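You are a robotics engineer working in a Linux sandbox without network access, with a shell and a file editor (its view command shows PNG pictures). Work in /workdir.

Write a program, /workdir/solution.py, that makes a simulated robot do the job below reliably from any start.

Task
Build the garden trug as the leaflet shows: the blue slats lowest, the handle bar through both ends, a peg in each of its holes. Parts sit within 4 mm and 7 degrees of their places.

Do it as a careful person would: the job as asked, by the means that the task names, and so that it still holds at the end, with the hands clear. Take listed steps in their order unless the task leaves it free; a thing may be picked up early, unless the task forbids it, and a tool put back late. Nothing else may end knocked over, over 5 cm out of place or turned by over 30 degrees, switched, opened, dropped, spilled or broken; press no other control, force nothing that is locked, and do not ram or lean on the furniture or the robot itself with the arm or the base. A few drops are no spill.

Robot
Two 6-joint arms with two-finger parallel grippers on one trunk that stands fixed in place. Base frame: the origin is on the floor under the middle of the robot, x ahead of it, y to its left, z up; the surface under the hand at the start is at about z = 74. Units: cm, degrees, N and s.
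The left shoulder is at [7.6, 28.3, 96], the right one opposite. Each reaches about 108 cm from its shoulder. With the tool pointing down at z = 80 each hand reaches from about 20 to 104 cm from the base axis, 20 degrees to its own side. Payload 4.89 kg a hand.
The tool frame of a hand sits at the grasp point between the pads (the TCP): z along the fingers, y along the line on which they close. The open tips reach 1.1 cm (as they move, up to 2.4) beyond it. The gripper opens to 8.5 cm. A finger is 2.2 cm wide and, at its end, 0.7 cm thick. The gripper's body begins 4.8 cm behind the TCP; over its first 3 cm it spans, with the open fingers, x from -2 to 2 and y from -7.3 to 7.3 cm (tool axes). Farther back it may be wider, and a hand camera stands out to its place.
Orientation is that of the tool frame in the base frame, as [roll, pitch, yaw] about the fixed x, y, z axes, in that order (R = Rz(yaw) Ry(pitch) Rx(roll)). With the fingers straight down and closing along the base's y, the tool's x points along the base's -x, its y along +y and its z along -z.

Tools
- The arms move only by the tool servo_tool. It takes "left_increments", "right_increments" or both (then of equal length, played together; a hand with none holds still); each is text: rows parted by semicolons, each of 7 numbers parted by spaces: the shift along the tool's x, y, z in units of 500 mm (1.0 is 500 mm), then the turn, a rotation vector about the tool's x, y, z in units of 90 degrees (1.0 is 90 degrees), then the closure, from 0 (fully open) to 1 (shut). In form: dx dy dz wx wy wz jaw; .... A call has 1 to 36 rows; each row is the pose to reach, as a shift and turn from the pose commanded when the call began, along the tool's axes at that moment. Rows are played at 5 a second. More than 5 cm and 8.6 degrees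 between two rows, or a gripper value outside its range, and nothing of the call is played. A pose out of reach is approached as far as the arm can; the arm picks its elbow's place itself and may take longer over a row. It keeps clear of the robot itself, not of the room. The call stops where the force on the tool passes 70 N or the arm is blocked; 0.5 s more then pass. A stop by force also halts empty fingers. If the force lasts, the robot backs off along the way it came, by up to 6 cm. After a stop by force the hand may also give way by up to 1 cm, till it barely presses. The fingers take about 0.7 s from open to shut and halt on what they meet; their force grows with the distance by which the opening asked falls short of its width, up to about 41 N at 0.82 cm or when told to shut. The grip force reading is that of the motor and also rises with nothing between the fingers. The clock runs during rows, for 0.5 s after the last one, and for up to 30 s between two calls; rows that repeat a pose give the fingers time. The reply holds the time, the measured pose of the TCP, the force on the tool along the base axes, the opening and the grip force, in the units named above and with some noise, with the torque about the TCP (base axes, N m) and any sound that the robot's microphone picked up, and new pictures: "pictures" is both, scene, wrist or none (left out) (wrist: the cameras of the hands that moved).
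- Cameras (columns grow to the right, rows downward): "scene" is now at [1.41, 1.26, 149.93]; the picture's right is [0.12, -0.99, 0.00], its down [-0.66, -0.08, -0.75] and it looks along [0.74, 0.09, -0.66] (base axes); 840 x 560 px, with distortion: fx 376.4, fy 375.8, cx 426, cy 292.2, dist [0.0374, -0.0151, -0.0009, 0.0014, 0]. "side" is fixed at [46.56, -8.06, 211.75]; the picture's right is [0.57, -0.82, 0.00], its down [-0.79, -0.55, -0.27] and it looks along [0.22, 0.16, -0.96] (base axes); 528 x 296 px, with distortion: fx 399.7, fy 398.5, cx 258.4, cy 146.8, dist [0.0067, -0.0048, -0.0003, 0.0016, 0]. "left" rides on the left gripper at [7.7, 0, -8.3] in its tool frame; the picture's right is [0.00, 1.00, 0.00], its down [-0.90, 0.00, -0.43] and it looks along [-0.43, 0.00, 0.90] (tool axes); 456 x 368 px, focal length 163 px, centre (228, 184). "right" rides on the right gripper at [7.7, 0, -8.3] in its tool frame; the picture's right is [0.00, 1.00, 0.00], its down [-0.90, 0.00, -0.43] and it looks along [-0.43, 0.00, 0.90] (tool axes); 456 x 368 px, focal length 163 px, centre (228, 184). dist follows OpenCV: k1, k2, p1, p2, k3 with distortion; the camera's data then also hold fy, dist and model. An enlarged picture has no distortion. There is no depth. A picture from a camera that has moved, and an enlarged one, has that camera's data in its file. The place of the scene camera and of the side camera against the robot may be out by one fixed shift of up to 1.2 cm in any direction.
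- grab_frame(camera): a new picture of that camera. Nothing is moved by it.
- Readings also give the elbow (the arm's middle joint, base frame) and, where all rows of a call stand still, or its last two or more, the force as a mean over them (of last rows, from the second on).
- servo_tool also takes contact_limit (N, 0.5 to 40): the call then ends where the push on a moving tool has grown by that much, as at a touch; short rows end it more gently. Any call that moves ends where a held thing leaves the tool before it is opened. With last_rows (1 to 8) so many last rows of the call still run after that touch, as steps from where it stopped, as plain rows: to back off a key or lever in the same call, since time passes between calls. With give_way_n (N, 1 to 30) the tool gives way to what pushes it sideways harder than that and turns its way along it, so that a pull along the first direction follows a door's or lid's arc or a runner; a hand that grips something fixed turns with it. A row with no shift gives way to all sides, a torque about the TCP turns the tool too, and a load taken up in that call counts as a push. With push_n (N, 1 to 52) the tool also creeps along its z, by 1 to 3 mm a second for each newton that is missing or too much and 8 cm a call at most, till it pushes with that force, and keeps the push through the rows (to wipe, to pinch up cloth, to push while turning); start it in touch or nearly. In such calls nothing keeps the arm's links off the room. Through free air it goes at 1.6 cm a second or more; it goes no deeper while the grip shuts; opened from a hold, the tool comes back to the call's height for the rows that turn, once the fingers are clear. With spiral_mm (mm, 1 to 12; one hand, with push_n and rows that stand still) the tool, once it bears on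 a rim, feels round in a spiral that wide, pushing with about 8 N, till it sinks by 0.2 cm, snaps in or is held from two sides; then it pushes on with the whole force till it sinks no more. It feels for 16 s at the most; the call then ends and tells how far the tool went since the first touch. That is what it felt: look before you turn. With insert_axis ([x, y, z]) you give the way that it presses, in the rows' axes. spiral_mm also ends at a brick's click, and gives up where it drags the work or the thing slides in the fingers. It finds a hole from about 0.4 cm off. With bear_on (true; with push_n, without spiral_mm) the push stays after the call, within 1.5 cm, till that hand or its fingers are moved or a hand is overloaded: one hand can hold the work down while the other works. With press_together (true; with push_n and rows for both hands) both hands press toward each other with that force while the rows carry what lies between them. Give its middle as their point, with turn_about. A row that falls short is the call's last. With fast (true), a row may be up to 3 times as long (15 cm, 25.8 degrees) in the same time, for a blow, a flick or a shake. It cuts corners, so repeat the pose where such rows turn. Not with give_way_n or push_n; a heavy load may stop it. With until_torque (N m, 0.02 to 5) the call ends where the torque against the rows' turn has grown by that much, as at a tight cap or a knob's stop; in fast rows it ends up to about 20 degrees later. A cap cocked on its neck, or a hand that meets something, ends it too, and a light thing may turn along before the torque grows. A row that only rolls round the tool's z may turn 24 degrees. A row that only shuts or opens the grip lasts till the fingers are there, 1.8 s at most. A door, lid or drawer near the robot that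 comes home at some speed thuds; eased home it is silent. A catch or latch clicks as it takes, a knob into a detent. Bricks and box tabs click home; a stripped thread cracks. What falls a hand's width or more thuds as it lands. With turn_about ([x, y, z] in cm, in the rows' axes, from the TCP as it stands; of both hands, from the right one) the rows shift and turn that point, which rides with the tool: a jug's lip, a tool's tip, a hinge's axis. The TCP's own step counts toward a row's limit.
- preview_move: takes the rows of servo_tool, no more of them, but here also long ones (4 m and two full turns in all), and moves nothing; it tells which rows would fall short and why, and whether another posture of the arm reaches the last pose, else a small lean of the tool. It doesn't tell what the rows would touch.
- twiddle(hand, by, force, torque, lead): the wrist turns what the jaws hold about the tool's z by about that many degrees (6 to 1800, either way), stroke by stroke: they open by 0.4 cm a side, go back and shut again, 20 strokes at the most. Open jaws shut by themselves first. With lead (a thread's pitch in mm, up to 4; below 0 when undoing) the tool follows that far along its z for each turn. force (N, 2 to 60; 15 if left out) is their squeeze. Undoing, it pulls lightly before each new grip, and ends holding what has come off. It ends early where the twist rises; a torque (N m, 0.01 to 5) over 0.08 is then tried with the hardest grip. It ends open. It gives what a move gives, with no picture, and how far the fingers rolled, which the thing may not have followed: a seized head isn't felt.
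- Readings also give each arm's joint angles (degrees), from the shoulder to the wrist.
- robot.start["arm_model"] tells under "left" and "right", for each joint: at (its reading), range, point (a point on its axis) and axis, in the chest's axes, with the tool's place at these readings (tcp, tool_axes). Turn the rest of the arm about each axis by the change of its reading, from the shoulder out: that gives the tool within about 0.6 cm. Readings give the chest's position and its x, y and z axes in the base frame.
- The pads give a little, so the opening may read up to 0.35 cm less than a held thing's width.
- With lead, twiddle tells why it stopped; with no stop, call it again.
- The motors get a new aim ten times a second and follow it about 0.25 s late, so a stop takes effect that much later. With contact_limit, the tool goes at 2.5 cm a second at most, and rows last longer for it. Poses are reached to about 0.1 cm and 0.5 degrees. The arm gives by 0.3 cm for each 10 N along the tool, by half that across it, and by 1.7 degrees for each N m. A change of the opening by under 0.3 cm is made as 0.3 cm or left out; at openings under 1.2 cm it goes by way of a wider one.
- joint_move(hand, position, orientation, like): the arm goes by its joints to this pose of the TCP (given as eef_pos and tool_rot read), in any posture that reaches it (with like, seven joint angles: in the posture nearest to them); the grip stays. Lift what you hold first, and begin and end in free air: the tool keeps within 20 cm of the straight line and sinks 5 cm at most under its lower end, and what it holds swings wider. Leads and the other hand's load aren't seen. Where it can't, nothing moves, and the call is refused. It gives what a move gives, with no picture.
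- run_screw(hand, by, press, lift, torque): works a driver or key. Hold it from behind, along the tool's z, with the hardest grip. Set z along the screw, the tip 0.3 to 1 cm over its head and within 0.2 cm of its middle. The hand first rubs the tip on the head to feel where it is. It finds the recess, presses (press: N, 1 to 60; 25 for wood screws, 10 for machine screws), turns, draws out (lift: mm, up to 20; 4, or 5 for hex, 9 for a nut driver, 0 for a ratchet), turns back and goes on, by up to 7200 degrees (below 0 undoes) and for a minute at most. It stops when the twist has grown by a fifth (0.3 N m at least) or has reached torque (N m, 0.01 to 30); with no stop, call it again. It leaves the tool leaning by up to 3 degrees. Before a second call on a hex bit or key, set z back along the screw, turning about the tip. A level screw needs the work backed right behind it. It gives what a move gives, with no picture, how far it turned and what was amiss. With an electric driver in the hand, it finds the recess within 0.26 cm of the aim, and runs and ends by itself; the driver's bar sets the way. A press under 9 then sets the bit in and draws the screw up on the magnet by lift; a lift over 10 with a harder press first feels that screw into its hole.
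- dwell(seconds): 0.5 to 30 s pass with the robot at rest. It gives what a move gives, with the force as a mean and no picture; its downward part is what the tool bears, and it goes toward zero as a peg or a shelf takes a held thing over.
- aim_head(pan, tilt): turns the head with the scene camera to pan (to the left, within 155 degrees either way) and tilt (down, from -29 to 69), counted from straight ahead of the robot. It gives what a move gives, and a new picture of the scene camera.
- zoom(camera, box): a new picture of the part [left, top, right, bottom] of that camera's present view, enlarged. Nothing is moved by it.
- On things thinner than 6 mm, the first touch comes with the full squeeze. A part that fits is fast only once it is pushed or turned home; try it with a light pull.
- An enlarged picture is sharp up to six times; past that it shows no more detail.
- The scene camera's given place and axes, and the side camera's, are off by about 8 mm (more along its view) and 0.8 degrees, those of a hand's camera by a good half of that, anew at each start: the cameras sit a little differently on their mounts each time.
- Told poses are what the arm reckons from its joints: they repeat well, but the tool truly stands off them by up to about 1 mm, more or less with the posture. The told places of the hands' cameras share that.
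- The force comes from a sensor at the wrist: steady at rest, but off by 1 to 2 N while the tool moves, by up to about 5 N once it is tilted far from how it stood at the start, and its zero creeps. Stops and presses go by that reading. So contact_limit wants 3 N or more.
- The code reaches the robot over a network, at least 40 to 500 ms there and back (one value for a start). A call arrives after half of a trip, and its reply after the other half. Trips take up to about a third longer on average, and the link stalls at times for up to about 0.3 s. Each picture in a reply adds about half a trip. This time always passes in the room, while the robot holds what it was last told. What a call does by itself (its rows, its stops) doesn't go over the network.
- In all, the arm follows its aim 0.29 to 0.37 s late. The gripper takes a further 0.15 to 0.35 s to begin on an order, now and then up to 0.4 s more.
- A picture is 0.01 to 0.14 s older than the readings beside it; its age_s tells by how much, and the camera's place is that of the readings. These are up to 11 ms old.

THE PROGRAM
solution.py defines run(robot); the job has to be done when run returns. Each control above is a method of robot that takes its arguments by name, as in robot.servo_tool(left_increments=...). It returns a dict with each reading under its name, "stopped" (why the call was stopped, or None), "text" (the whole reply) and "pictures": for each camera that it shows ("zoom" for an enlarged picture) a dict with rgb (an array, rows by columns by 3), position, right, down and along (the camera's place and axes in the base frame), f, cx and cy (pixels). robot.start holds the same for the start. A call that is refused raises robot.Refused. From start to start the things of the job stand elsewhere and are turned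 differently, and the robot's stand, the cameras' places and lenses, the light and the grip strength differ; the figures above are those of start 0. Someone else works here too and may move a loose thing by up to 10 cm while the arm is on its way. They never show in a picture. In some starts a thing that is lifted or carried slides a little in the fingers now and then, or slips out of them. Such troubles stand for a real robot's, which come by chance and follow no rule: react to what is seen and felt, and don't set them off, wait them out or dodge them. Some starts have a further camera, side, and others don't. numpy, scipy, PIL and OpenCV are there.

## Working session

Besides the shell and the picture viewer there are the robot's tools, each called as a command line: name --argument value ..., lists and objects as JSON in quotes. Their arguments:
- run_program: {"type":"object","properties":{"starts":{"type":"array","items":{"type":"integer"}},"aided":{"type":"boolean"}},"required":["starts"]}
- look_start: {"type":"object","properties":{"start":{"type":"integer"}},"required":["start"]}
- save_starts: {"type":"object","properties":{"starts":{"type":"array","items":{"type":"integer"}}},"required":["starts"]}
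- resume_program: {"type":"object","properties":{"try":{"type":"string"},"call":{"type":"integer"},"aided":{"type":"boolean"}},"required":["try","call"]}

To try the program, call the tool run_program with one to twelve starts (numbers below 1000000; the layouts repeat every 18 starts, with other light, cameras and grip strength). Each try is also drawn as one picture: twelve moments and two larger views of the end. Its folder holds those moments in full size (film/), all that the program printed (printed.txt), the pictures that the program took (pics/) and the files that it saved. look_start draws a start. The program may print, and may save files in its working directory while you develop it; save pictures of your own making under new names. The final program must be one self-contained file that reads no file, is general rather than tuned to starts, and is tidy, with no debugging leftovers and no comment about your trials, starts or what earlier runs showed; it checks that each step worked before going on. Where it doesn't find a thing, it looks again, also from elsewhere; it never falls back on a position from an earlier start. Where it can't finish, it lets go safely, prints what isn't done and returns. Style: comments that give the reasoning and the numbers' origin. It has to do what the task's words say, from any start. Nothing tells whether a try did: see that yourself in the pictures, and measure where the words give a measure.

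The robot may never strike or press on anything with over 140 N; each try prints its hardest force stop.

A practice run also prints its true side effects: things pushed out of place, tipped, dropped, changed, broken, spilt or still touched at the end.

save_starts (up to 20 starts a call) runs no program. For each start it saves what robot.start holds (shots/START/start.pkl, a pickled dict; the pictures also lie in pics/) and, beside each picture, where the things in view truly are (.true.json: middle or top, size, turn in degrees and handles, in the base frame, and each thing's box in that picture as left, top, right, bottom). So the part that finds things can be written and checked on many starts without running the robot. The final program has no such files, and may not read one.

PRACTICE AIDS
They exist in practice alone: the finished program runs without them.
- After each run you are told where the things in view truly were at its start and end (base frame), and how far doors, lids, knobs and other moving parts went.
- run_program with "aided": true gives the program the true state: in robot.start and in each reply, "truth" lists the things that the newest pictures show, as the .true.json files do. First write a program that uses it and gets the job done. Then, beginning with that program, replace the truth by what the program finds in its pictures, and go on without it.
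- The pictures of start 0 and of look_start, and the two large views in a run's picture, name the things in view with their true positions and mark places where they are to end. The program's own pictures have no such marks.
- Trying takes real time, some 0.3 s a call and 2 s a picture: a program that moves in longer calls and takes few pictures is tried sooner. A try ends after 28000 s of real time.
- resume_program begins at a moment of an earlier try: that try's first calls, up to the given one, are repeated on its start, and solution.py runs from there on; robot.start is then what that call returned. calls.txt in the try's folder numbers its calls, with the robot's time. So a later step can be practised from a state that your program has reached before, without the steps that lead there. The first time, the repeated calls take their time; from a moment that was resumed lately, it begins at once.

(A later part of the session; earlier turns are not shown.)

```bash
cd /workdir; cat src/d_arms.py src/e_room.py
```

```text
# --------------------------------------------------------------------------------------------
# Moving and taking pictures
# --------------------------------------------------------------------------------------------

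class Dropped(Trouble):
    """The fingers have shut on nothing where they held a thing."""

    def __init__(self, arm, thing):
        super().__init__(f"the {thing.name} slipped out of the {arm.name} hand")
        self.arm, self.thing = arm, thing


class Arm:
    """One arm: its latest readings, the pose last commanded (its aim), and the thing in its
    hand (its load) with its pose there (the grip)."""

    def __init__(self, robot, name):
        # At rest the hand hides nothing of the table from the head's camera.
        self.name, self.rest = name, shift(45, 48 if name == "left" else -48, 108) @ DOWN
        self.linkage, self.camera = Linkage(robot.start, name), Camera(name)
        self.jaw, self.load, self.grip, self.width = 0.0, None, None, None
        self.note(robot.start)
        self.aim = self.pose

    def note(self, reply):
        axes = Rotation.from_euler("xyz", reply[self.name + "_tool_rot"], degrees=True)
        self.pose = pose(axes.as_matrix(), reply[self.name + "_eef_pos"])
        self.opening = reply[self.name + "_width"]
        self.force = np.array(reply[self.name + "_wrist_force"])
        if self.load:
            self.load.pose = self.pose @ self.grip

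    def hold(self, thing):
        """Count the thing as held, where it is now believed to be."""
        self.load, self.grip, self.width = thing, rigid(inv(self.pose) @ thing.pose), self.opening

    def stance(self, T):
        return Stance(self.linkage, T, self.opening, self.load, self.grip)

    def bare(self, T=None):
        """The arm without its load, which counts among the things of the room."""
        return Stance(self.linkage, self.pose if T is None else T, self.opening)

    @property
    def pads(self):
        """The middle of the pads' last 2 cm, about which a held part can swing."""
        return self.pose @ shift(z=fingertip(self.opening) - 1)


class Rig:
    """The robot's controls, in poses and views."""

    def __init__(self, robot):
        self.robot = robot
        self.arms = [Arm(robot, name) for name in HANDS]
        self.head, self.head_picture = Camera("scene"), robot.start["pictures"]["scene"]
        self.shots = {}

    def other(self, arm):
        return self.arms[arm is self.arms[0]]

    def note(self, reply):
        self.shots = {}
        for arm in self.arms:
            arm.note(reply)
        return reply

    def play(self, arm, poses, **options):
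        """Send the poses as rows. Returns why the robot stopped, if it did."""
        for first in range(0, len(poses), 36):
            batch = poses[first:first + 36]
            rows = [np.r_[between(arm.aim, T) / (50, 50, 50, 90, 90, 90), arm.jaw] for T in batch]
            text = ";".join(" ".join(f"{value:.7f}" for value in row) for row in rows)
            try:
                reply = self.robot.servo_tool(**{arm.name + "_increments": text}, **options)
            except self.robot.Refused as refusal:
                raise Trouble(f"a move of the {arm.name} arm was refused: {refusal}")
            self.note(reply)
            # The arm takes up its aim in steps of 0.1 cm and 0.5 degrees. If it is farther off
            # than that explains, it was stopped or fell short, and rows count from where it is.
            distance, angle = apart(batch[-1], arm.pose)
            arm.aim = rigid(batch[-1]) if distance < 0.13 and angle < 0.5 else arm.pose
            for each in self.arms:
                if each.load and each.opening < each.width - 0.5:
                    load, each.load = each.load, None
                    raise Dropped(each, load)
            if reply["stopped"]:
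                return reply["stopped"]
        return None

    def move(self, arm, path, pace=3.0, **options):
        """Go through the poses of the path at pace cm a row, easing out of and into each."""
        poses = []
        for A, B in zip([arm.aim, *path], path):
            fine = arm.linkage.glide(A, B, pace / 4, min(8.0, 3 * pace) / 4)
            picks = [k for k in range(1, len(fine) + 1)
                     if k % 4 == 0 or k in (1, len(fine) - 3, len(fine) - 1, len(fine))]
            poses += [fine[k - 1] for k in picks]
        return self.play(arm, poses + poses[-1:], **options)

    def set_opening(self, arm, opening):
        """The opening falls evenly with the closure; 0 gives the hardest grip."""
        arm.jaw = float(np.clip(1 - opening / FULL_OPENING, 0, 1))
        self.play(arm, [arm.aim] * 3)

    def aim_head(self, target):
        x, y, z = target - self.head_picture["position"]
        reply = self.robot.aim_head(pan=float(np.degrees(np.arctan2(y, x))),
                                    tilt=float(np.degrees(np.arctan2(-z, np.hypot(x, y)))))
        self.head_picture = self.note(reply)["pictures"]["scene"]

    def blank(self, arm=None, T=None, stances=None):
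        """The view that a hand's camera (None: the head's) would have, without taking it."""
        stances = stances or [each.bare() for each in self.arms if each is not arm]
        if arm is None:
            return View(Shot(self.head, told_pose(self.head_picture), stances), self.head_picture)
        T = arm.pose if T is None else T
        fingers = Thing("gripper", Gripper.at(arm.opening).shape, T)
        return View(Shot(arm.camera, T @ MOUNT, stances, [fingers]),
                    self.robot.start["pictures"][arm.name])

    def look(self, arm, points, margin=1.5):
        """A picture from a hand's camera (None: the head's), enlarged round the points."""
        whole = self.blank(arm)
        pixels, depth = whole.project(points)
        border = margin * whole.f / np.maximum(depth, 5)[:, None]
        low = np.clip((pixels - border).min(0), 0, whole.size)
        high = np.clip((pixels + border).max(0), 0, whole.size)
        # Keep the picture's proportions; past six times there is no more detail.
        half = whole.size * np.clip(((high - low) / whole.size).max(), 1 / 6, 1) / 2
        middle = np.clip((low + high) / 2, half, whole.size - half)
        corners = [round(float(v)) for v in (*(middle - half), *(middle + half))]
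        picture = self.robot.zoom(camera=whole.shot.camera.name, box=corners)["pictures"]["zoom"]
        if arm not in self.shots:
            # A picture's axes are told more finely than the tool's. A hand camera's place is
            # taken from the TCP, so that what it measures is in the terms that the arm moves in.
            told = told_pose(picture)
            if arm is not None:
                told = pose((told @ inv(MOUNT))[:3, :3], arm.pose[:3, 3]) @ MOUNT
            whole.shot.told = told
            self.shots[arm] = whole.shot
        return View(self.shots[arm], picture)


def told_pose(picture):
    axes = Rotation.from_matrix(np.c_[picture["right"], picture["down"], picture["along"]])
    return pose(axes.as_matrix(), picture["position"])


# --------------------------------------------------------------------------------------------
# Keeping clear
# --------------------------------------------------------------------------------------------

# With less spare reach than this the elbow is so straight that the arm no longer follows well.
LEAST_SPARE = 0.6


class Room:
    """The things on the table, and the poses and ways by which the arms keep clear of them."""

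    def __init__(self, rig):
        self.rig, self.table, self.things = rig, None, []

    @property
    def level(self):
        return self.table.pose[2, 3]

    def gap(self, arm, stance, others, most=2.0, without=None):
        """The least clearance of a stance, up to most. The links' model is rough and they have
        to keep 1 cm more; the other arm, in each of its stances, has to keep 2.5 cm more."""
        solids = stance.hand + stance.load
        corners = np.vstack([solid.corners for solid in solids])
        if self.table:
            # The table's height is known better than any other measure. A wall may stand at
            # its left edge; on the right, the arms stay within 20 cm of their base at y = -42.
            edges = self.table.corners[:, 1]
            reach = np.vstack([stance.balls, np.c_[corners, np.zeros(len(corners))]])
            most = min(most, corners[:, 2].min() - self.level + 0.5,
                       (stance.balls[:, 2] - stance.balls[:, 3]).min(initial=999) - self.level - 1,
                       max(edges.max() - 2, 62) - (reach[:, 1] + reach[:, 3]).max(),
                       (reach[:, 1] - reach[:, 3]).min() - min(edges.min(), -62))
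        for thing in self.things:
            if thing not in (arm.load, without) and most > 0:
                most = stance.links_gap(thing, most + 1) - 1
                for solid in solids:
                    most = solid.gap(thing, most)
        for other in others:
            if most > 0:
                most = stance.gap(other, most + 2.5) - 2.5
        return most

    def strain(self, arm, poses, opening, others=(), without=None):
        """How awkward the poses are for the empty hand: 0 with room all round, inf if barred."""
        spare = min(arm.linkage.spare(T) for T in poses)
        if spare < LEAST_SPARE:
            return np.inf
        gap = 1.0
        for T in poses:
            gap = self.gap(arm, Stance(arm.linkage, T, opening), others, gap, without)
            if gap < 0.15:
                return np.inf
        return 0.5 * max(0.0, 4 - spare) + 5 * (1 - gap) ** 2

    def route(self, arm, goal, margin=1.5):
        """The cheapest clear path to the goal over a net of stops, or None.

        Stops and legs are tested only when the cheapest path so far uses them.
        """
        start, others = arm.aim, [self.rig.other(arm).bare()]
        ends = [(T[:3, 3], self.gap(arm, arm.stance(T), others, margin)) for T in (start, goal)]

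        def clear(T):
            # Near its ends the path may be as tight as they are.
            need = min([margin] + [gap - 0.15 + 0.15 * max(0.0, norm(T[:3, 3] - place) - 4)
                                   for place, gap in ends])
            return (arm.linkage.spare(T) > 0.3
                    and self.gap(arm, arm.stance(T), others, margin) >= need - 1e-6)

        stops = [start, goal, *self.stops(arm, start, goal)]
        costs, passed = self.leg_costs(arm, np.array(stops)), {0, 1}
        for _ in range(200 if ends[1][1] > 0 else 0):
            before = dijkstra(costs, indices=0, return_predecessors=True)[1]
            if before[1] < 0:
                break
            path = [1]
            while path[0]:
                path.insert(0, before[path[0]])
            for item in (*path, *zip(path, path[1:])):
                if item in passed:
                    continue
                if isinstance(item, tuple):
                    poses = arm.linkage.glide(stops[item[0]], stops[item[1]], 1.5, 5)
                    barred = item
                else:
                    poses, barred = [stops[item]], (slice(None), item)
                if not all(clear(T) for T in poses[2::3] + poses[0::3] + poses[1::3]):
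                    costs[barred] = 0
                    break
                passed.add(item)
            else:
                return [stops[k] for k in path[1:]]
        return None

    def stops(self, arm, start, goal):
        """Poses to pass through: over, between and beside the ends, and nearer to the arm's
        base, because the higher the hand, the shorter its reach."""
        glide = arm.linkage.glide(start, goal, 5, 5)
        halfway, low = glide[len(glide) // 2], min(start[2, 3], goal[2, 3])
        heights = {round(z, 1) for z in (start[2, 3], goal[2, 3], *(low + np.arange(4, 33, 7)))}
        for T, attitudes in ((start, (start, halfway)), (halfway, (start, halfway, goal)),
                             (goal, (halfway, goal))):
            home = unit((arm.linkage.base - T[:3, 3])[:2])
            asides = [back * home for back in (0, 4, 11, 22)]
            if arm.load:
                asides += [(10, 0), (-10, 0), (0, 10), (0, -10)]
            for aside, z, attitude in itertools.product(asides, sorted(heights), attitudes):
                stop = pose(attitude[:3, :3], (*(T[:2, 3] + aside), z))
                if arm.linkage.spare(stop) > 0.5:
                    yield stop

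    def leg_costs(self, arm, stops):
        """What each leg between two stops costs (0: not to be used).

        An empty hand keeps above the frame's height, where nothing that someone moves can get
        in its way. A load is carried low and over the table, so that it has not far to fall,
        and not across the open trug, out of which a small part could not be fetched.
        """
        places = stops[:, :3, 3]
        cosines = (np.einsum("aij,bij->ab", stops[:, :3, :3], stops[:, :3, :3]) - 1) / 2
        lengths = norm(places[:, None] - places) + 6 * np.arccos(np.clip(cosines, -1, 1))
        weights = np.ones_like(lengths)
        if arm.load:
            places = (stops @ arm.grip)[:, :3, 3]
        for share in (0.1, 0.3, 0.5, 0.7, 0.9) if self.table else ():
            points = (places[:, None] * (1 - share) + places * share).reshape(-1, 3)
            height = points[:, 2] - self.level
            if arm.load:
                extra = height / 10 + 8 * (self.table.distance(points - (height + 1.5)[:, None] * UP) > -1)
                for frame in (thing for thing in self.things if thing.shape is FRAME):
                    extra += 4 * (abs(put(inv(frame.pose), points)[:, :2]) < (11, 6)).all(1)
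            else:
                extra = 2.0 * (height < WALL_TOP + 4)
            weights += extra.reshape(lengths.shape) / 5
        return lengths * weights + 5

    def go(self, arm, goal, margin=1.5):
        """Take the hand to the goal; an idle arm that is in the way is sent aside."""
        other = self.rig.other(arm)
        path = self.route(arm, goal, margin)
        if path is None and not other.load and apart(other.pose, other.rest)[0] > 1:
            self.travel(other, self.route(other, other.rest))
            path = self.route(arm, goal, margin)
        self.travel(arm, path or self.route(arm, goal, 0.5))

    def travel(self, arm, path):
        if path is None:
            raise Trouble(f"the {arm.name} arm has no clear way")
        # A loaded hand goes at 11 cm/s, an empty one at 20.
        stopped = self.rig.move(arm, path, pace=2.2 if arm.load else 4.0)
        if stopped or apart(arm.pose, path[-1])[0] > 1:
            raise Trouble(f"the {arm.name} arm did not get through: {stopped}")

    def park(self):
        """Both hands to the side, where they hide nothing from the head's camera."""
        for arm in self.rig.arms:
            if apart(arm.pose, arm.rest)[0] > 1:
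                self.go(arm, arm.rest)

    def outlook(self, arm, points, hiders, merit, others=(), margin=2.0):
        """Take the hand to where its camera sees the points past the hiders, if it can.

        merit(direction, distance, T) rates a line of sight; the share of the points that show
        counts too. others are the stances that the other arm is going to take.
        """
        others = [*others, self.rig.other(arm).bare()]
        target = (points.min(0) + points.max(0)) / 2
        lines = []
        for distance, lean, spin in itertools.product((22, 29, 36, 45), (0, 18, 35, 50),
                                                      range(-150, 151, 30)):
            for azimuth in range(0, 360, 40) if lean else (0,):
                R = turn("z", azimuth) @ turn("y", lean) @ turn("z", spin - azimuth) @ DOWN
                # The fingers fill the lower part of the picture. What lies 6 cm off the tool's
                # axis, on the camera's side, shows above them.
                T = shift(*target) @ R @ shift(-6, 0, -MOUNT[2, 3] - distance)
                lines.append((merit(R[:3, 2], distance, T) - abs(spin) / 900, T))
        rated = []
        for worth, T in sorted(lines, key=lambda line: -line[0]):
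            if len(rated) > 60 or len(rated) > 5 and worth < max(rated, key=lambda r: r[0])[0]:
                break
            if arm.linkage.spare(T) < 2:
                continue
            stance = arm.stance(T)
            if (min(solid.corners[:, 2].min() for solid in stance.hand) > self.level + WALL_TOP + 1
                    and self.gap(arm, stance, others, margin) >= margin - 1e-6):
                shown = self.rig.blank(arm, T, others[:1]).shows(points, hiders)
                rated.append((worth - 3 * (1 - shown.mean()), T))
        for _, T in sorted(rated, key=lambda line: -line[0])[:3]:
            if path := self.route(arm, T, margin):
                self.travel(arm, path)
                return True
        return False
```

```bash
cd /workdir; cat src/f_sight.py
```

```text
# --------------------------------------------------------------------------------------------
# Finding the things
# --------------------------------------------------------------------------------------------

# How far one shot may be off once its camera is calibrated: the arm's own error is up to 1 mm.
SLACK = (0.04, 0.04, 0.04, 0.06, 0.06, 0.06)
# How far a held part may be off, in the tool's axes: flat pads let it slide and turn only in
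# their plane.
HELD = (0.4, 0.04, 0.4, 0.4, 3.0, 0.3)
# How far a part that sits in the frame may be off.
SEATED = (0.1, 0.1, 0.1, 1.0, 1.0, 1.0)
SLAT_IN_RACK = RACK_FLOOR + SLAT_HALF[2]
# The table's height as the task gives it; the calibration measures it.
TABLE_LEVEL = 74.0
# A model that lies right finds nine tenths of its edge points in a picture; one that has locked
# on to the wrong edges, a board's thickness off, finds two thirds at best.
GOOD_FIT, FAIR_FIT = 0.85, 0.65


class Part(Thing):
    """A part of the trug. In the frame it keeps its seat, a pose against the frame. While it is
    lost it has no pose; its clue is then the last one that it had."""

    def __init__(self, name, shape):
        super().__init__(name, shape, None)
        self.seat, self.clue, self.doubt = None, None, RESTING


class Sight:
    """Keeps the room's things where the cameras show them to be."""

    def __init__(self, rig, room):
        self.rig, self.room = rig, room
        self.frame = Thing("frame", FRAME, None)
        self.leaflet = Thing("leaflet", LEAFLET, None)
        self.block = Thing("block", BLOCK, None)
        self.parts = [Part(name, shape) for name, shape in (
            ("blue slat", BLUE_SLAT), ("blue slat", BLUE_SLAT), ("bar", BAR),
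            ("plain slat", PLAIN_SLAT), ("plain slat", PLAIN_SLAT), ("peg", PEG), ("peg", PEG))]

    def besides(self, *things):
        return [thing for thing in self.room.things if thing not in things]

    def search(self, thing, views, above=-10.0):
        return Search(thing.shape, views, self.besides(thing), self.room.table, above)

    def enter(self, thing, T):
        thing.pose = T
        self.room.things = self.besides(thing) + [thing]

    def forget(self, *things):
        self.room.things = self.besides(*things)
        for thing in things:
            thing.pose = None

    def lose(self, part):
        part.clue, part.seat = part.pose, None
        self.forget(part)

    def follow_frame(self):
        for part in self.parts:
            if part.seat is not None:
                part.pose = self.frame.pose @ part.seat

    def best_fit(self, thing, starts, views, doubt, handle=None, reaches=(0.5, 0.4, 0.3, 0.18, 0.1)):
        """Fit the thing from one start after another, until one fits well; keep the best."""
        best = (-1.0, None)
        for start in starts:
            thing.pose = start
            share = fit(views, [thing], [loose(thing, doubt, handle)], self.room.things, reaches)[thing]
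            best = max(best, (share, thing.pose), key=lambda entry: entry[0])
            if share > GOOD_FIT:
                break
        thing.pose = best[1]
        return best[0]

    @staticmethod
    def slack(views):
        return [Unknown(shot, "error", SLACK, expected=np.eye(4))
                for shot in dict.fromkeys(view.shot for view in views)]

    # ---- the first look round

    def first_look(self):
        """Find everything that the head's camera shows, and calibrate the cameras on the way."""
        self.forget(self.frame, self.block, *self.parts)
        found = self.search(self.frame, [self.scan()]).sweep(0, range(0, 180, 5))
        if not found or found[0][0] < 0.35:
            raise Trouble("the frame is not to be seen")
        self.enter(self.frame, found[0][1])
        self.calibrate()
        self.scan()
        self.enter(self.frame, self.frame.pose)
        self.take_stock()

    def scan(self):
        """Start afresh with the table and the leaflet. Returns the view that shows them."""
        rig, room = self.rig, self.room
        level = room.level if room.table else TABLE_LEVEL
        rig.aim_head(np.array([80.0, 10.0, level + 4]))
        view = rig.look(None, box((50, 110), AREA[2:], (level, level + 26)), 0)
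        view.learn_tint(level)
        room.table, room.things = view.table_top(level), []
        sheet = Thing("sheet", SHEET, None)
        found = self.search(sheet, [view]).sweep(0, range(-140, -39, 5))
        if found and found[0][0] > 0.5:
            sheet.pose = found[0][1]
            fit([view], [sheet], [loose(sheet)], [], (1.0, 0.6, 0.3))
            self.enter(self.leaflet, sheet.pose)
        return view

    def calibrate(self):
        """Learn how the three cameras sit, with the frame as the gauge.

        A wrong mount makes the frame seem to move as the hand turns, so each hand looks from
        four attitudes that differ as much as its reach allows.
        """
        rig, room, frame = self.rig, self.room, self.frame
        sightings = []
        for arm in rig.arms:
            attitudes = []

            def novelty(direction, distance, T):
                spread = min((2 * np.sqrt(max(0.0, 3 - np.sum(T[:3, :3] * A))) for A in attitudes),
                             default=-direction[2])
                slant = norm(direction[:2]) if attitudes else 0.0
                return min(spread, 2.2) + slant / 2 - abs(distance - 29) / 15

            for _ in range(4):
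                if not room.outlook(arm, frame.corners, self.besides(frame), novelty, margin=3.0):
                    break
                attitudes.append(arm.pose[:3, :3])
                if arm.camera.tint is None:
                    rig.look(arm, frame.corners, 99).learn_tint(room.level)
                sightings.append(self.sight_frame(rig.look(arm, frame.corners, 3.0)))
            room.park()
        sightings.append(self.sight_frame(rig.look(None, frame.corners, 4.0)))
        views, first = [view for view, _ in sightings], sightings[0][1]
        frame.pose = shift(*first[:2, 3], room.level) @ turn("z", heading(first))
        for view, seen in sightings:
            view.shot.error = inv(view.shot.pose) @ frame.pose @ inv(seen) @ view.shot.pose
        cameras = dict.fromkeys(view.shot.camera for view in views)
        unknowns = [loose(frame, (3, 3, 0.4, 0.05, 0.05, 5)),
                    *(Unknown(camera, "error", (1, 1, 1, 0.8, 0.8, 0.8), expected=np.eye(4))
                      for camera in cameras), *self.slack(views)]
        share = fit(views, [frame], unknowns, room.things, (0.5, 0.3, 0.3, 0.18, 0.1))[frame]
        # If the frame was moved meanwhile, no mounts can bring the shots into agreement.
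        if share < FAIR_FIT or max(norm(view.shot.error[:3, 3]) for view in views) > 0.3:
            for camera in cameras:
                camera.error = np.eye(4)
            raise Trouble("the cameras do not agree on where the frame stands")
        rig.shots = {}
        room.table.pose = shift(z=frame.pose[2, 3])

    def sight_frame(self, view):
        """The view, and where the frame seems to be in it."""
        frame, believed = self.frame, self.frame.pose
        rough = self.search(frame, [view]).climb(believed, (2, 2, 0.5, 0, 0, 3), rounds=8)[1]
        # A wall's two faces are easily mixed up, so further starts lie that far round the first.
        jolts = [np.zeros(6), *np.random.default_rng(0).normal(size=(30, 6)) * (1, 1, 1, 0, 0, 2)]
        share = self.best_fit(frame, (rough @ twist(jolt) for jolt in jolts), [view],
                              (1, 1, 1, 0.7, 0.7, 3), reaches=(1.0, 0.7, 0.5, 0.3, 0.3, 0.18))
        seen, frame.pose = frame.pose, believed
        if share < FAIR_FIT:
            raise Trouble("the frame is not where it was")
        return view, seen

    def overview(self):
        """Three enlarged views of the head's camera that cover the work area."""
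        level, (x, y) = self.room.level, self.frame.pose[:2, 3]
        return [self.rig.look(None, box((x - 28, x + 20), (y + a, y + b), (level, level + 10)), 0)
                for a, b in ((-55, -8), (-24, 24), (8, 55))]

    def take_stock(self):
        """Find the things as they are laid out: slats in racks, the rest square on the table."""
        views = self.overview()
        self.check_frame(views)
        # The height of a thing's origin, and the step in which headings are tried.
        layouts = {PEG: (PEG_HALF, 180), BAR: (BAR_SIDE, 3), BLOCK: (0, 10)}
        for thing in (*self.parts, self.block):
            racked = thing.shape not in layouts
            height, step = (SLAT_IN_RACK, 4) if racked else layouts[thing.shape]
            search = self.search(thing, views, RACK_TOP + 0.2 if racked else -10.0)
            rack = Thing("rack", RACK, None)
            for score, T in search.sweep(height, range(0, 180, step)):
                if score < (0.3 if thing.shape is PEG else 0.55):
                    break
                self.enter(thing, T)
                if racked:
                    self.enter(rack, raised(T, -SLAT_IN_RACK))
                if fit(views, [thing], [loose(thing)], self.room.things)[thing] > FAIR_FIT:
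                    rack.pose = raised(thing.pose, -SLAT_IN_RACK)
                    break
                self.forget(thing, rack)

    # ---- keeping track

    def confirm(self, thing, views, doubt=RESTING):
        """Refine the pose of a thing at rest. False if it is not there, None if it is hidden."""
        believed, others = thing.pose, self.besides(thing)
        probes = put(believed, thing.shape.probes)
        if max(view.shows(probes, others).mean() for view in views) < 0.25:
            return None
        share = fit(views, [thing], [loose(thing, doubt), *self.slack(views)], others)[thing]
        # A long part that was moved along itself still has most of its edges in place, but
        # one end of the model then sticks out.
        if share > FAIR_FIT and self.search(thing, views).lack(thing.pose) < 0.12:
            return True
        thing.pose = believed
        return False

    def find_in_hand(self, arm, views):
        """Find a held part, which may have slid down or swung between the pads."""
        part, pads, believed = arm.load, arm.pads, arm.load.pose

        def starts():
            yield believed
            search = self.search(part, views)
            for angle in (3, 15):
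                yield search.climb(raised(believed, -0.5), (0.4, 0, 0.8, 0, angle, 0), pads, 7, 400)[1]
            for drop, angle in itertools.product((0.6, 1.2, 1.8, 0), (0, -4, 4)):
                yield raised(pads @ turn("y", angle) @ inv(pads) @ believed, -drop)

        if self.best_fit(part, starts(), views, HELD, pads) < 0.5:
            part.pose = believed
            raise Trouble(f"the {part.name} does not show in the hand")
        arm.hold(part)

    def check_frame(self, views):
        """Make sure of the frame. If it has been moved, find it again, with the parts in it."""
        frame, believed = self.frame, self.frame.pose
        if self.confirm(frame, views) is False:
            inside = [part for part in self.parts if part.seat is not None]
            whole = Shape(FRAME.pieces + [put(part.seat, piece) for part in inside
                                          for piece in part.shape.pieces], "parts", grain=1.2)
            (x, y), yaw, views = believed[:2, 3], round(heading(believed)), self.overview()
            search = Search(whole, views, self.besides(frame, *inside), self.room.table)
            for _, frame.pose in search.sweep(0, range(yaw - 40, yaw + 41, 5),
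                                              (x - 16, x + 16, y - 16, y + 16)):
                self.follow_frame()
                if fit(views, [frame], [loose(frame)], self.room.things)[frame] > FAIR_FIT:
                    break
            else:
                frame.pose = believed
                self.follow_frame()
                raise Trouble("the frame is not to be seen")
        self.follow_frame()
        return differ(FRAME, frame.pose, believed) < 1.0

    def review(self):
        """With the arms parked, check the frame and the parts that still lie about."""
        views = self.overview()
        self.check_frame(views)
        for part in self.parts:
            if part.pose is not None and part.seat is None and self.confirm(part, views) is False:
                self.lose(part)

    # ---- looking for what is lost

    def survey(self, spot):
        """Views of a spot from the head and from two places of each hand, all far apart."""
        rig, room = self.rig, self.room
        near, wide = (box((-half, half), (-half, half), (0, 3)) + (*spot[:2], room.level)
                      for half in (8, 18))
        views = [rig.look(None, wide)]
        gazes = [unit(near.mean(0) - views[0].shot.pose[:3, 3])]

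        def novelty(direction, distance, T):
            return 2 * min(norm(direction - gaze) for gaze in gazes) - abs(distance - 29) / 20

        for arm in rig.arms:
            for _ in range(2):
                if room.outlook(arm, near, room.things, novelty, margin=3.0):
                    views.append(rig.look(arm, wide))
                    gazes.append(arm.pose[:3, 2])
            room.park()
        return views

    def recognise(self, part, views, spot, hints):
        """Look in the views for a part in any attitude, round the spot and at the hinted poses."""
        search, best = self.search(part, views), (0.0, None)
        starts = list(hints)
        for cloud in search.clouds(spot):
            starts += [T for score, T in search.poses_in(cloud)[:4] if score > 0.1]
        for start in starts:
            share = self.best_fit(part, [start], views, FREE, reaches=(0.7, 0.5, 0.3, 0.3, 0.18, 0.1))
            solid = min(part.gap(thing, 0.0) for thing in (self.room.table, *self.room.things))
            if share > FAIR_FIT and solid > -0.4 and search.lack(part.pose) < 0.12:
                merit = share + search.scores(part.pose[None])[0] / 2
                best = max(best, (merit, part.pose), key=lambda entry: entry[0])
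        part.pose = None
        if best[1] is not None:
            self.enter(part, best[1])
            part.doubt = FREE

    def hunt(self, part, hints=()):
        """Look for a lost part with all cameras: first where it was last, then behind the
        frame, which hides much from the head, then all over the table."""
        x, y = self.frame.pose[:2, 3]
        spots = [(x + a, y + b) for a, b in ((9, 0), (5, -28), (5, 28), (-16, -14), (-16, 18))]
        if part.clue is not None:
            spots, hints = [part.clue[:2, 3], *spots], [part.clue, *hints]
        for spot in spots:
            self.recognise(part, self.survey(spot), spot, hints)
            if part.pose is not None:
                break
        part.clue = None
```

```bash
cd /workdir; cat src/g_plan.py
```

```text
# --------------------------------------------------------------------------------------------
# Grips, and the ways of the parts into their places
# --------------------------------------------------------------------------------------------

# The open fingers clear a part by this much on each side when they take it and let it go.
TAKING, LEAVING = 0.9, 0.55
# The hand looks at a part from this far above its hold.
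HOVER = 5.0


class Hold:
    """A way to hold a part: the tool's pose in the part's frame, and the width between the pads.

    use tells how far it gets the part: "fit" into its place, "pass" only to the other hand,
    "shift" only to another spot on the table. A roomy hold leaves space for the other hand.
    """

    def __init__(self, tool, width, cost=0.0, use="fit", roomy=False):
        self.tool, self.width, self.cost, self.use, self.roomy = tool, width, cost, use, roomy


def pinch(corner, lean, width, spin=0):
    """The tool's pose with the fingertips' lower corner level with that frame's origin. It leans
    about the line on which the pads close, so that these stay flat on the part."""
    tips = corner @ shift(z=FINGER_HALF * abs(np.sin(np.radians(lean))))
    return tips @ turn("y", lean) @ turn("z", spin) @ DOWN @ shift(z=-fingertip(width))


@functools.cache
def holds(shape):
    """The holds to choose from, the best first."""
    found, sideways = [], turn("x", 90)
    if shape is BAR:
        # The bar's last 3.2 cm stay outside the frame, so it is held 1.3 from its end. The tips
        # stay 3 mm above the table.
        width = 2 * BAR_SIDE
        found += [Hold(pinch(shift(1.3 - BAR_HALF, 0, -0.7), -lean, width, spin), width,
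                       abs(lean - 15) / 15, roomy=True) for lean in (8, 15, 25) for spin in (0, 180)]
        found += [Hold(pinch(roll @ shift(along, 0, -0.7), lean, width), width,
                       abs(along) / 8 + abs(lean) / 12, "pass", True)
                  for roll in (np.eye(4), sideways) for along in (0, -6, 6, -12, 12)
                  for lean in (0, -20, 20)]
    elif shape is PEG:
        # A peg's head ends 1.5 mm from the wall, so the fingers take it off their middle. With
        # the steep leans the tips end 2 mm above the table when the peg lies on its side.
        width = 2 * HEAD_RADIUS
        sides = [(lean, side) for lean in (0, -15, 15, -30, 30) for side in (0, -0.5, 0.5)]
        sides += [(sign * lean, sign * (FINGER_HALF * np.cos(np.radians(lean)) - 0.6))
                  for lean in (45, 55, 70, 90) for sign in (-1, 1)]
        found += [Hold(pinch(shift(side, 0, PEG_NECK + 0.45), lean, width), width,
                       abs(lean) / 20 + abs(side), "fit" if abs(lean) < 60 else "shift")
                  for lean, side in sides]
    else:
        # By its faces, the tips reach 2.3 cm down a slat: 3 mm short of the rack's rails. One
        # that lies flat is taken by its edges, with the tips 2 mm above the table.
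        _, thick, wide = SLAT_HALF
        found += [Hold(pinch(shift(along, 0, wide - 2.3), lean, 2 * thick), 2 * thick,
                       abs(along) / 4 + abs(lean) / 12, roomy=abs(along) > 5)
                  for along in range(-8, 9, 2) for lean in range(-30, 31, 10)]
        found += [Hold(pinch(sideways @ shift(along, 0, 0.2 - thick), lean, 2 * wide), 2 * wide,
                       abs(along) / 8 + abs(lean) / 8, "pass", abs(along) > 5)
                  for along in (0, -3.5, 3.5, -7, 7, -9.3, 9.3) for lean in (0, -12, 12, -24, 24)]
    return sorted(found, key=lambda hold: hold.cost)


def rough_holds(part, level):
    """Holds from straight above for a slat or bar that leans on something, by whatever edges
    stick out. They are good enough to lay it down square elsewhere."""
    length = part.pose[:3, 0]
    if part.shape is PEG or abs(length[2]) > 0.7:
        return []
    above = shift(*part.middle) @ spanned(length, np.cross(UP, length))
    section = put(inv(above), part.corners)
    width, found = np.ptp(section[:, 1]), []
    for along in np.linspace(1.4 - part.shape.half[0], part.shape.half[0] - 1.4, 7):
        depth = min(-section[:, 2].min(), 2.0, put(above, (along, 0, 0))[2] - level - 0.25)
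        found += [Hold(inv(part.pose) @ pinch(above @ shift(along, 0, -depth), 0, width, spin),
                       width, 1 + abs(along) / 8, "shift") for spin in (0, 180)]
    return found


def twins(shape, T):
    """The poses that look the same as T. A peg may be turned any way about its axis."""
    if shape is PEG:
        T = nearest_twin(PEG, T, turn("y", -90) if abs(T[2, 2]) < 0.9 else np.eye(4))
        return [T @ turn("z", spin) for spin in range(0, 360, 15)]
    return [T @ twin for twin in shape.turns]


def backed(T, distance):
    """The tool drawn back from a hold: upward, as far as the plane of its pads allows."""
    closing = T[:3, 1]
    return shift(*distance * unit(UP - closing * closing[2] - abs(closing[2]) * T[:3, 2])) @ T


class Way:
    """How a part goes in: its poses against the host, from free air to where it is let go.

    With each pose comes the point of the part that has to be right there, since the hand's
    attitude can only be set to a quarter of a degree. The mouth is where it gets narrow.
    """

    def __init__(self, poses, keys, mouth, cost=0.0, begun=None):
        self.poses, self.keys, self.mouth, self.cost = poses, keys, mouth, cost
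        # The whole way, if this is only the rest of it.
        self.begun = begun

    def rest_from(self, T):
        """What is left of the way for a part at T, from 1 cm back; None if it is not on it."""
        first = self.poses[0]
        direction = unit(self.poses[-1][:3, 3] - first[:3, 3])
        marks = [(P[:3, 3] - first[:3, 3]) @ direction for P in self.poses]
        gone = (T[:3, 3] - first[:3, 3]) @ direction
        distance, angle = apart(shift(*gone * direction) @ first, T)
        if not 1.5 < gone < marks[-1] + 1.5 or distance > 3 or angle > 25:
            return None
        here, ahead = shift(*(gone - 1) * direction) @ first, np.searchsorted(marks[:-1], gone - 1)
        return Way([here, *self.poses[ahead:]], [put(inv(here), self.mouth), *self.keys[ahead:]],
                   self.mouth, self.cost, self)


class Place:
    """A place in the trug: the shape that belongs there, its pose against the host, its ways in."""

    def __init__(self, name, shape, host, seat, ways):
        self.name, self.shape, self.host, self.seat, self.ways = name, shape, host, seat, ways
        self.part = None

    @property
    def pose(self):
        return self.host.pose @ self.seat

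    def open_ways(self, T):
        """The ways for a part at T: if it is part way in, only the rest of that one."""
        local = inv(self.host.pose) @ T
        begun = [rest for way in self.ways if (rest := way.rest_from(local))]
        return sorted(begun, key=lambda way: apart(way.poses[0], local)[1])[:1] or self.ways

    def begun_by(self, part):
        """Those of the part's look-alike poses in which it is on a way in already."""
        return [T for T in twins(part.shape, part.pose) if self.open_ways(T)[0].begun]


def slat_place(name, shape, frame, side, row):
    groove, half = shift(y=side * GROOVE_Y), SLAT_HALF[2]
    bottom = FLOOR + 2 * row * half
    # Above the grooves the sloping walls end at z = 13.9; the rails end at RAIL_TOP.
    return Place(name, shape, frame, raised(groove, bottom + half), [
        Way([raised(groove, z + half) @ turn("z", spin) for z in (14.6, RAIL_TOP + 0.7, bottom + 0.08)],
            [(0, 0, -half)] * 3, (0, side * GROOVE_Y, RAIL_TOP)) for spin in (0, 180)])


def bar_place(frame):
    # The tip halts 1 cm before each wall. Once the bar is in the first window, the point at the
    # frame's middle is kept right, which shares an error of its direction between the two.
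    tips = (-WALL_OUT - 1, WALL_IN - 1, BAR_HALF)
    return Place("the bar through both ends", BAR, frame, shift(z=WINDOW_Z), [
        Way([side @ shift(tip - BAR_HALF, 0, WINDOW_Z) for tip in tips],
            [(BAR_HALF, 0, 0), (BAR_HALF - tips[1], 0, 0), (0, 0, 0)],
            put(side, (-WALL_OUT, 0, WINDOW_Z))) for side in (np.eye(4), turn("z", 180))])


def peg_place(bar, end):
    # The tip halts 2.7 and 0.6 cm above the bar, and 5 mm down the bore, just before the head
    # passes the wall's top. Where the fingers have no room beside the wall, they let the peg go
    # with its shank half in, and it sinks home.
    seat, shank = shift(end * BORE_X, 0, BAR_SIDE - PEG_NECK), PEG_HALF + PEG_NECK
    return Place("a peg in the bar", PEG, bar, seat, [
        Way([raised(seat, z) @ turn("z", spin) for z in (shank + 2.7, shank + 0.6, shank - 0.5, last)],
            [(0, 0, -PEG_HALF)] * 4, (end * BORE_X, 0, BAR_SIDE), cost)
        for last, cost in ((0.15, 0.0), (1.3, 2.0)) for spin in range(0, 360, 15)])


# --------------------------------------------------------------------------------------------
# Planning
# --------------------------------------------------------------------------------------------

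# What it costs, in the terms of holds and strains, to pass a part on or to set it down first.
PASSING, SHIFTING = 9.0, 18.0


def cheapest(options):
    return min(options, key=lambda option: option[0], default=(np.inf, None))


class Planner:
    """Chooses how a part gets to one place, with the room as it is now."""

    def __init__(self, room, place):
        self.room, self.rig, self.place, self.ways_in = room, room.rig, place, {}

    def way_in(self, arm, hold, ways=None):
        """The easiest (strain, way) into the place with that hold."""
        if ways is None:
            if (arm, hold) not in self.ways_in:
                self.ways_in[arm, hold] = self.way_in(arm, hold, self.place.ways)
            return self.ways_in[arm, hold]
        best = (np.inf, None)
        for way in ways if hold.use == "fit" else ():
            if way.cost < best[0]:
                poses = [self.place.host.pose @ station @ hold.tool for station in way.poses]
                strain = self.room.strain(arm, [poses[-1], backed(poses[-1], 2), backed(poses[-1], 4),
                                                *poses[:-1]], hold.width + 2 * LEAVING)
                if strain < np.inf:
                    best = cheapest([best, (strain + way.cost + arm.linkage.twisting(poses[0]), way)])
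        return best

    def pick_up(self, part):
        """The easiest (cost, arm, hold, pose of the part as the hold counts it, way in).

        Without a way in, the part has to be passed to the other hand or set down first.
        """
        best, poses = (np.inf,), self.place.begun_by(part) or twins(part.shape, part.pose)
        choices = [(hold, poses) for hold in holds(part.shape)]
        choices += [(hold, [part.pose]) for hold in rough_holds(part, self.room.level)]
        for (hold, poses), arm in itertools.product(choices, self.rig.arms):
            cost = hold.cost + norm(part.middle - arm.linkage.base) / 60
            for twin in poses:
                T = twin @ hold.tool
                least = cost + {"fit": 0.0, "pass": PASSING, "shift": SHIFTING}[hold.use]
                # A lying peg has to be between pads that close level.
                if least >= best[0] or T[2, 2] > -0.5 or part.shape is PEG and abs(T[2, 1]) > 0.2:
                    continue
                strain = self.room.strain(arm, [T, backed(T, HOVER / 2), backed(T, HOVER)],
                                          hold.width + 2 * TAKING)
                if least + strain >= best[0]:
                    continue
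                ways = self.place.open_ways(twin)
                more, way = self.way_in(arm, hold, ways if ways[0].begun else None)
                if way is None:
                    more = PASSING if hold.roomy and self.takers(self.rig.other(arm)) else SHIFTING
                total = cost + strain + arm.linkage.twisting(T) + more
                best = cheapest([best, (total, arm, hold, twin, way)])
        return best

    def takers(self, arm, most=1):
        """The first few holds with which the arm can bring a part into the place."""
        fitting = (hold for hold in holds(self.place.shape) if self.way_in(arm, hold)[1])
        return list(itertools.islice(fitting, most))

    def spots(self, part, heights):
        """Points over the table before the robot, the nearest to the part first. They keep the
        part's length from the table's edge, and lie where both arms reach well."""
        points = box(range(54, 80, 5), range(-20, 36, 7), (self.room.level - 1,))
        table = self.room.table
        points = points[[table.distance(point + box((-6, 6), (-20, 20), (0,))).max() < 0
                         for point in points]]
        points = (points[:, None] + np.outer(np.add(heights, 1), UP)).reshape(-1, 3)
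        return points[np.argsort(norm(points - part.middle) / 3 + norm(points - (62, 5, 70)))]

    def meeting(self, giver):
        """How to pass the load on: (giver's pose, turn by which the hold counts the part, hold
        of the other hand), or None. The hands meet in a V, low over the table."""
        room, part, taker = self.room, giver.load, self.rig.other(giver)
        own = inv(giver.grip)
        for hold, twin in itertools.product(self.takers(taker, 25), part.shape.turns):
            tool, opening = twin @ hold.tool, hold.width + 2 * TAKING
            hands = Gripper.at(giver.opening).solids(own), Gripper.at(opening).solids(tool)
            if (tool[:3, 2] @ own[:3, 2] < -0.3
                    or min(a.gap(b, 4.0) for a, b in itertools.product(*hands)) < 3.0):
                continue
            level = swing(unit(tool[:3, 2] + own[:3, 2]), -UP)
            for spot, yaw in itertools.product(self.spots(part, (9, 15, 23)), range(0, 360, 30)):
                P = shift(*spot) @ turn("z", yaw) @ level
                poses = [P @ tool, backed(P @ tool, HOVER)]
                if min(giver.linkage.spare(P @ own), *map(taker.linkage.spare, poses)) < 3:
                    continue
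                stance, leaving = giver.stance(P @ own), backed(P @ own, HOVER)
                if (room.gap(giver, stance, ()) >= 1.5
                        and room.strain(taker, poses, opening, [giver.bare(P @ own)], part) < 2
                        and room.strain(giver, [leaving], giver.opening,
                                        [Stance(taker.linkage, poses[0], opening)], part) < 2):
                    return P @ own, twin, hold
        return None

    def resting_pose(self, arm):
        """Where to set the load down: square on the table, with room all round. A slat or bar
        runs across before the robot; a lying peg points its tip away from it."""
        part, room = arm.load, self.room
        axis = arm.grip[:3, 2 if part.shape is PEG else 0]
        # The tool leans so that the part's axis is level, unless it holds a peg upright.
        upright = part.shape is PEG and abs(axis[0]) < 0.6
        lean = np.degrees(np.arctan2(axis[2], axis[0])) + 90 * upright
        level = DOWN @ turn("y", (lean + 90) % 180 - 90)
        direction = level[:3, 0] if upright else level[:3, :3] @ axis
        wanted = (180,) if part.shape is PEG else (90, -90)
        yaws = [yaw + off - np.degrees(np.arctan2(direction[1], direction[0]))
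                for off in (0, -25, 25, -50, 50, 90, -90) for yaw in wanted]
        lowest = min(put(level @ arm.grip, part.shape.corners)[:, 2].min(),
                     put(level, Gripper.at(arm.opening).shape.corners)[:, 2].min() - 0.1)
        for margin, yaw in itertools.product((4.0, 2.0, 1.0), yaws):
            for spot in self.spots(part, (0.1,)):
                T = turn("z", yaw) @ level
                T[:3, 3] = (*(spot - put(T, arm.grip[:3, 3]))[:2], spot[2] - lowest)
                there = Thing(part.name, part.shape, T @ arm.grip)
                if (all(there.gap(thing, margin) >= margin for thing in room.things if thing is not part)
                        and room.strain(arm, [T, raised(T, HOVER)], arm.opening + 2 * LEAVING,
                                        without=part) < 3):
                    return T
        return None
```

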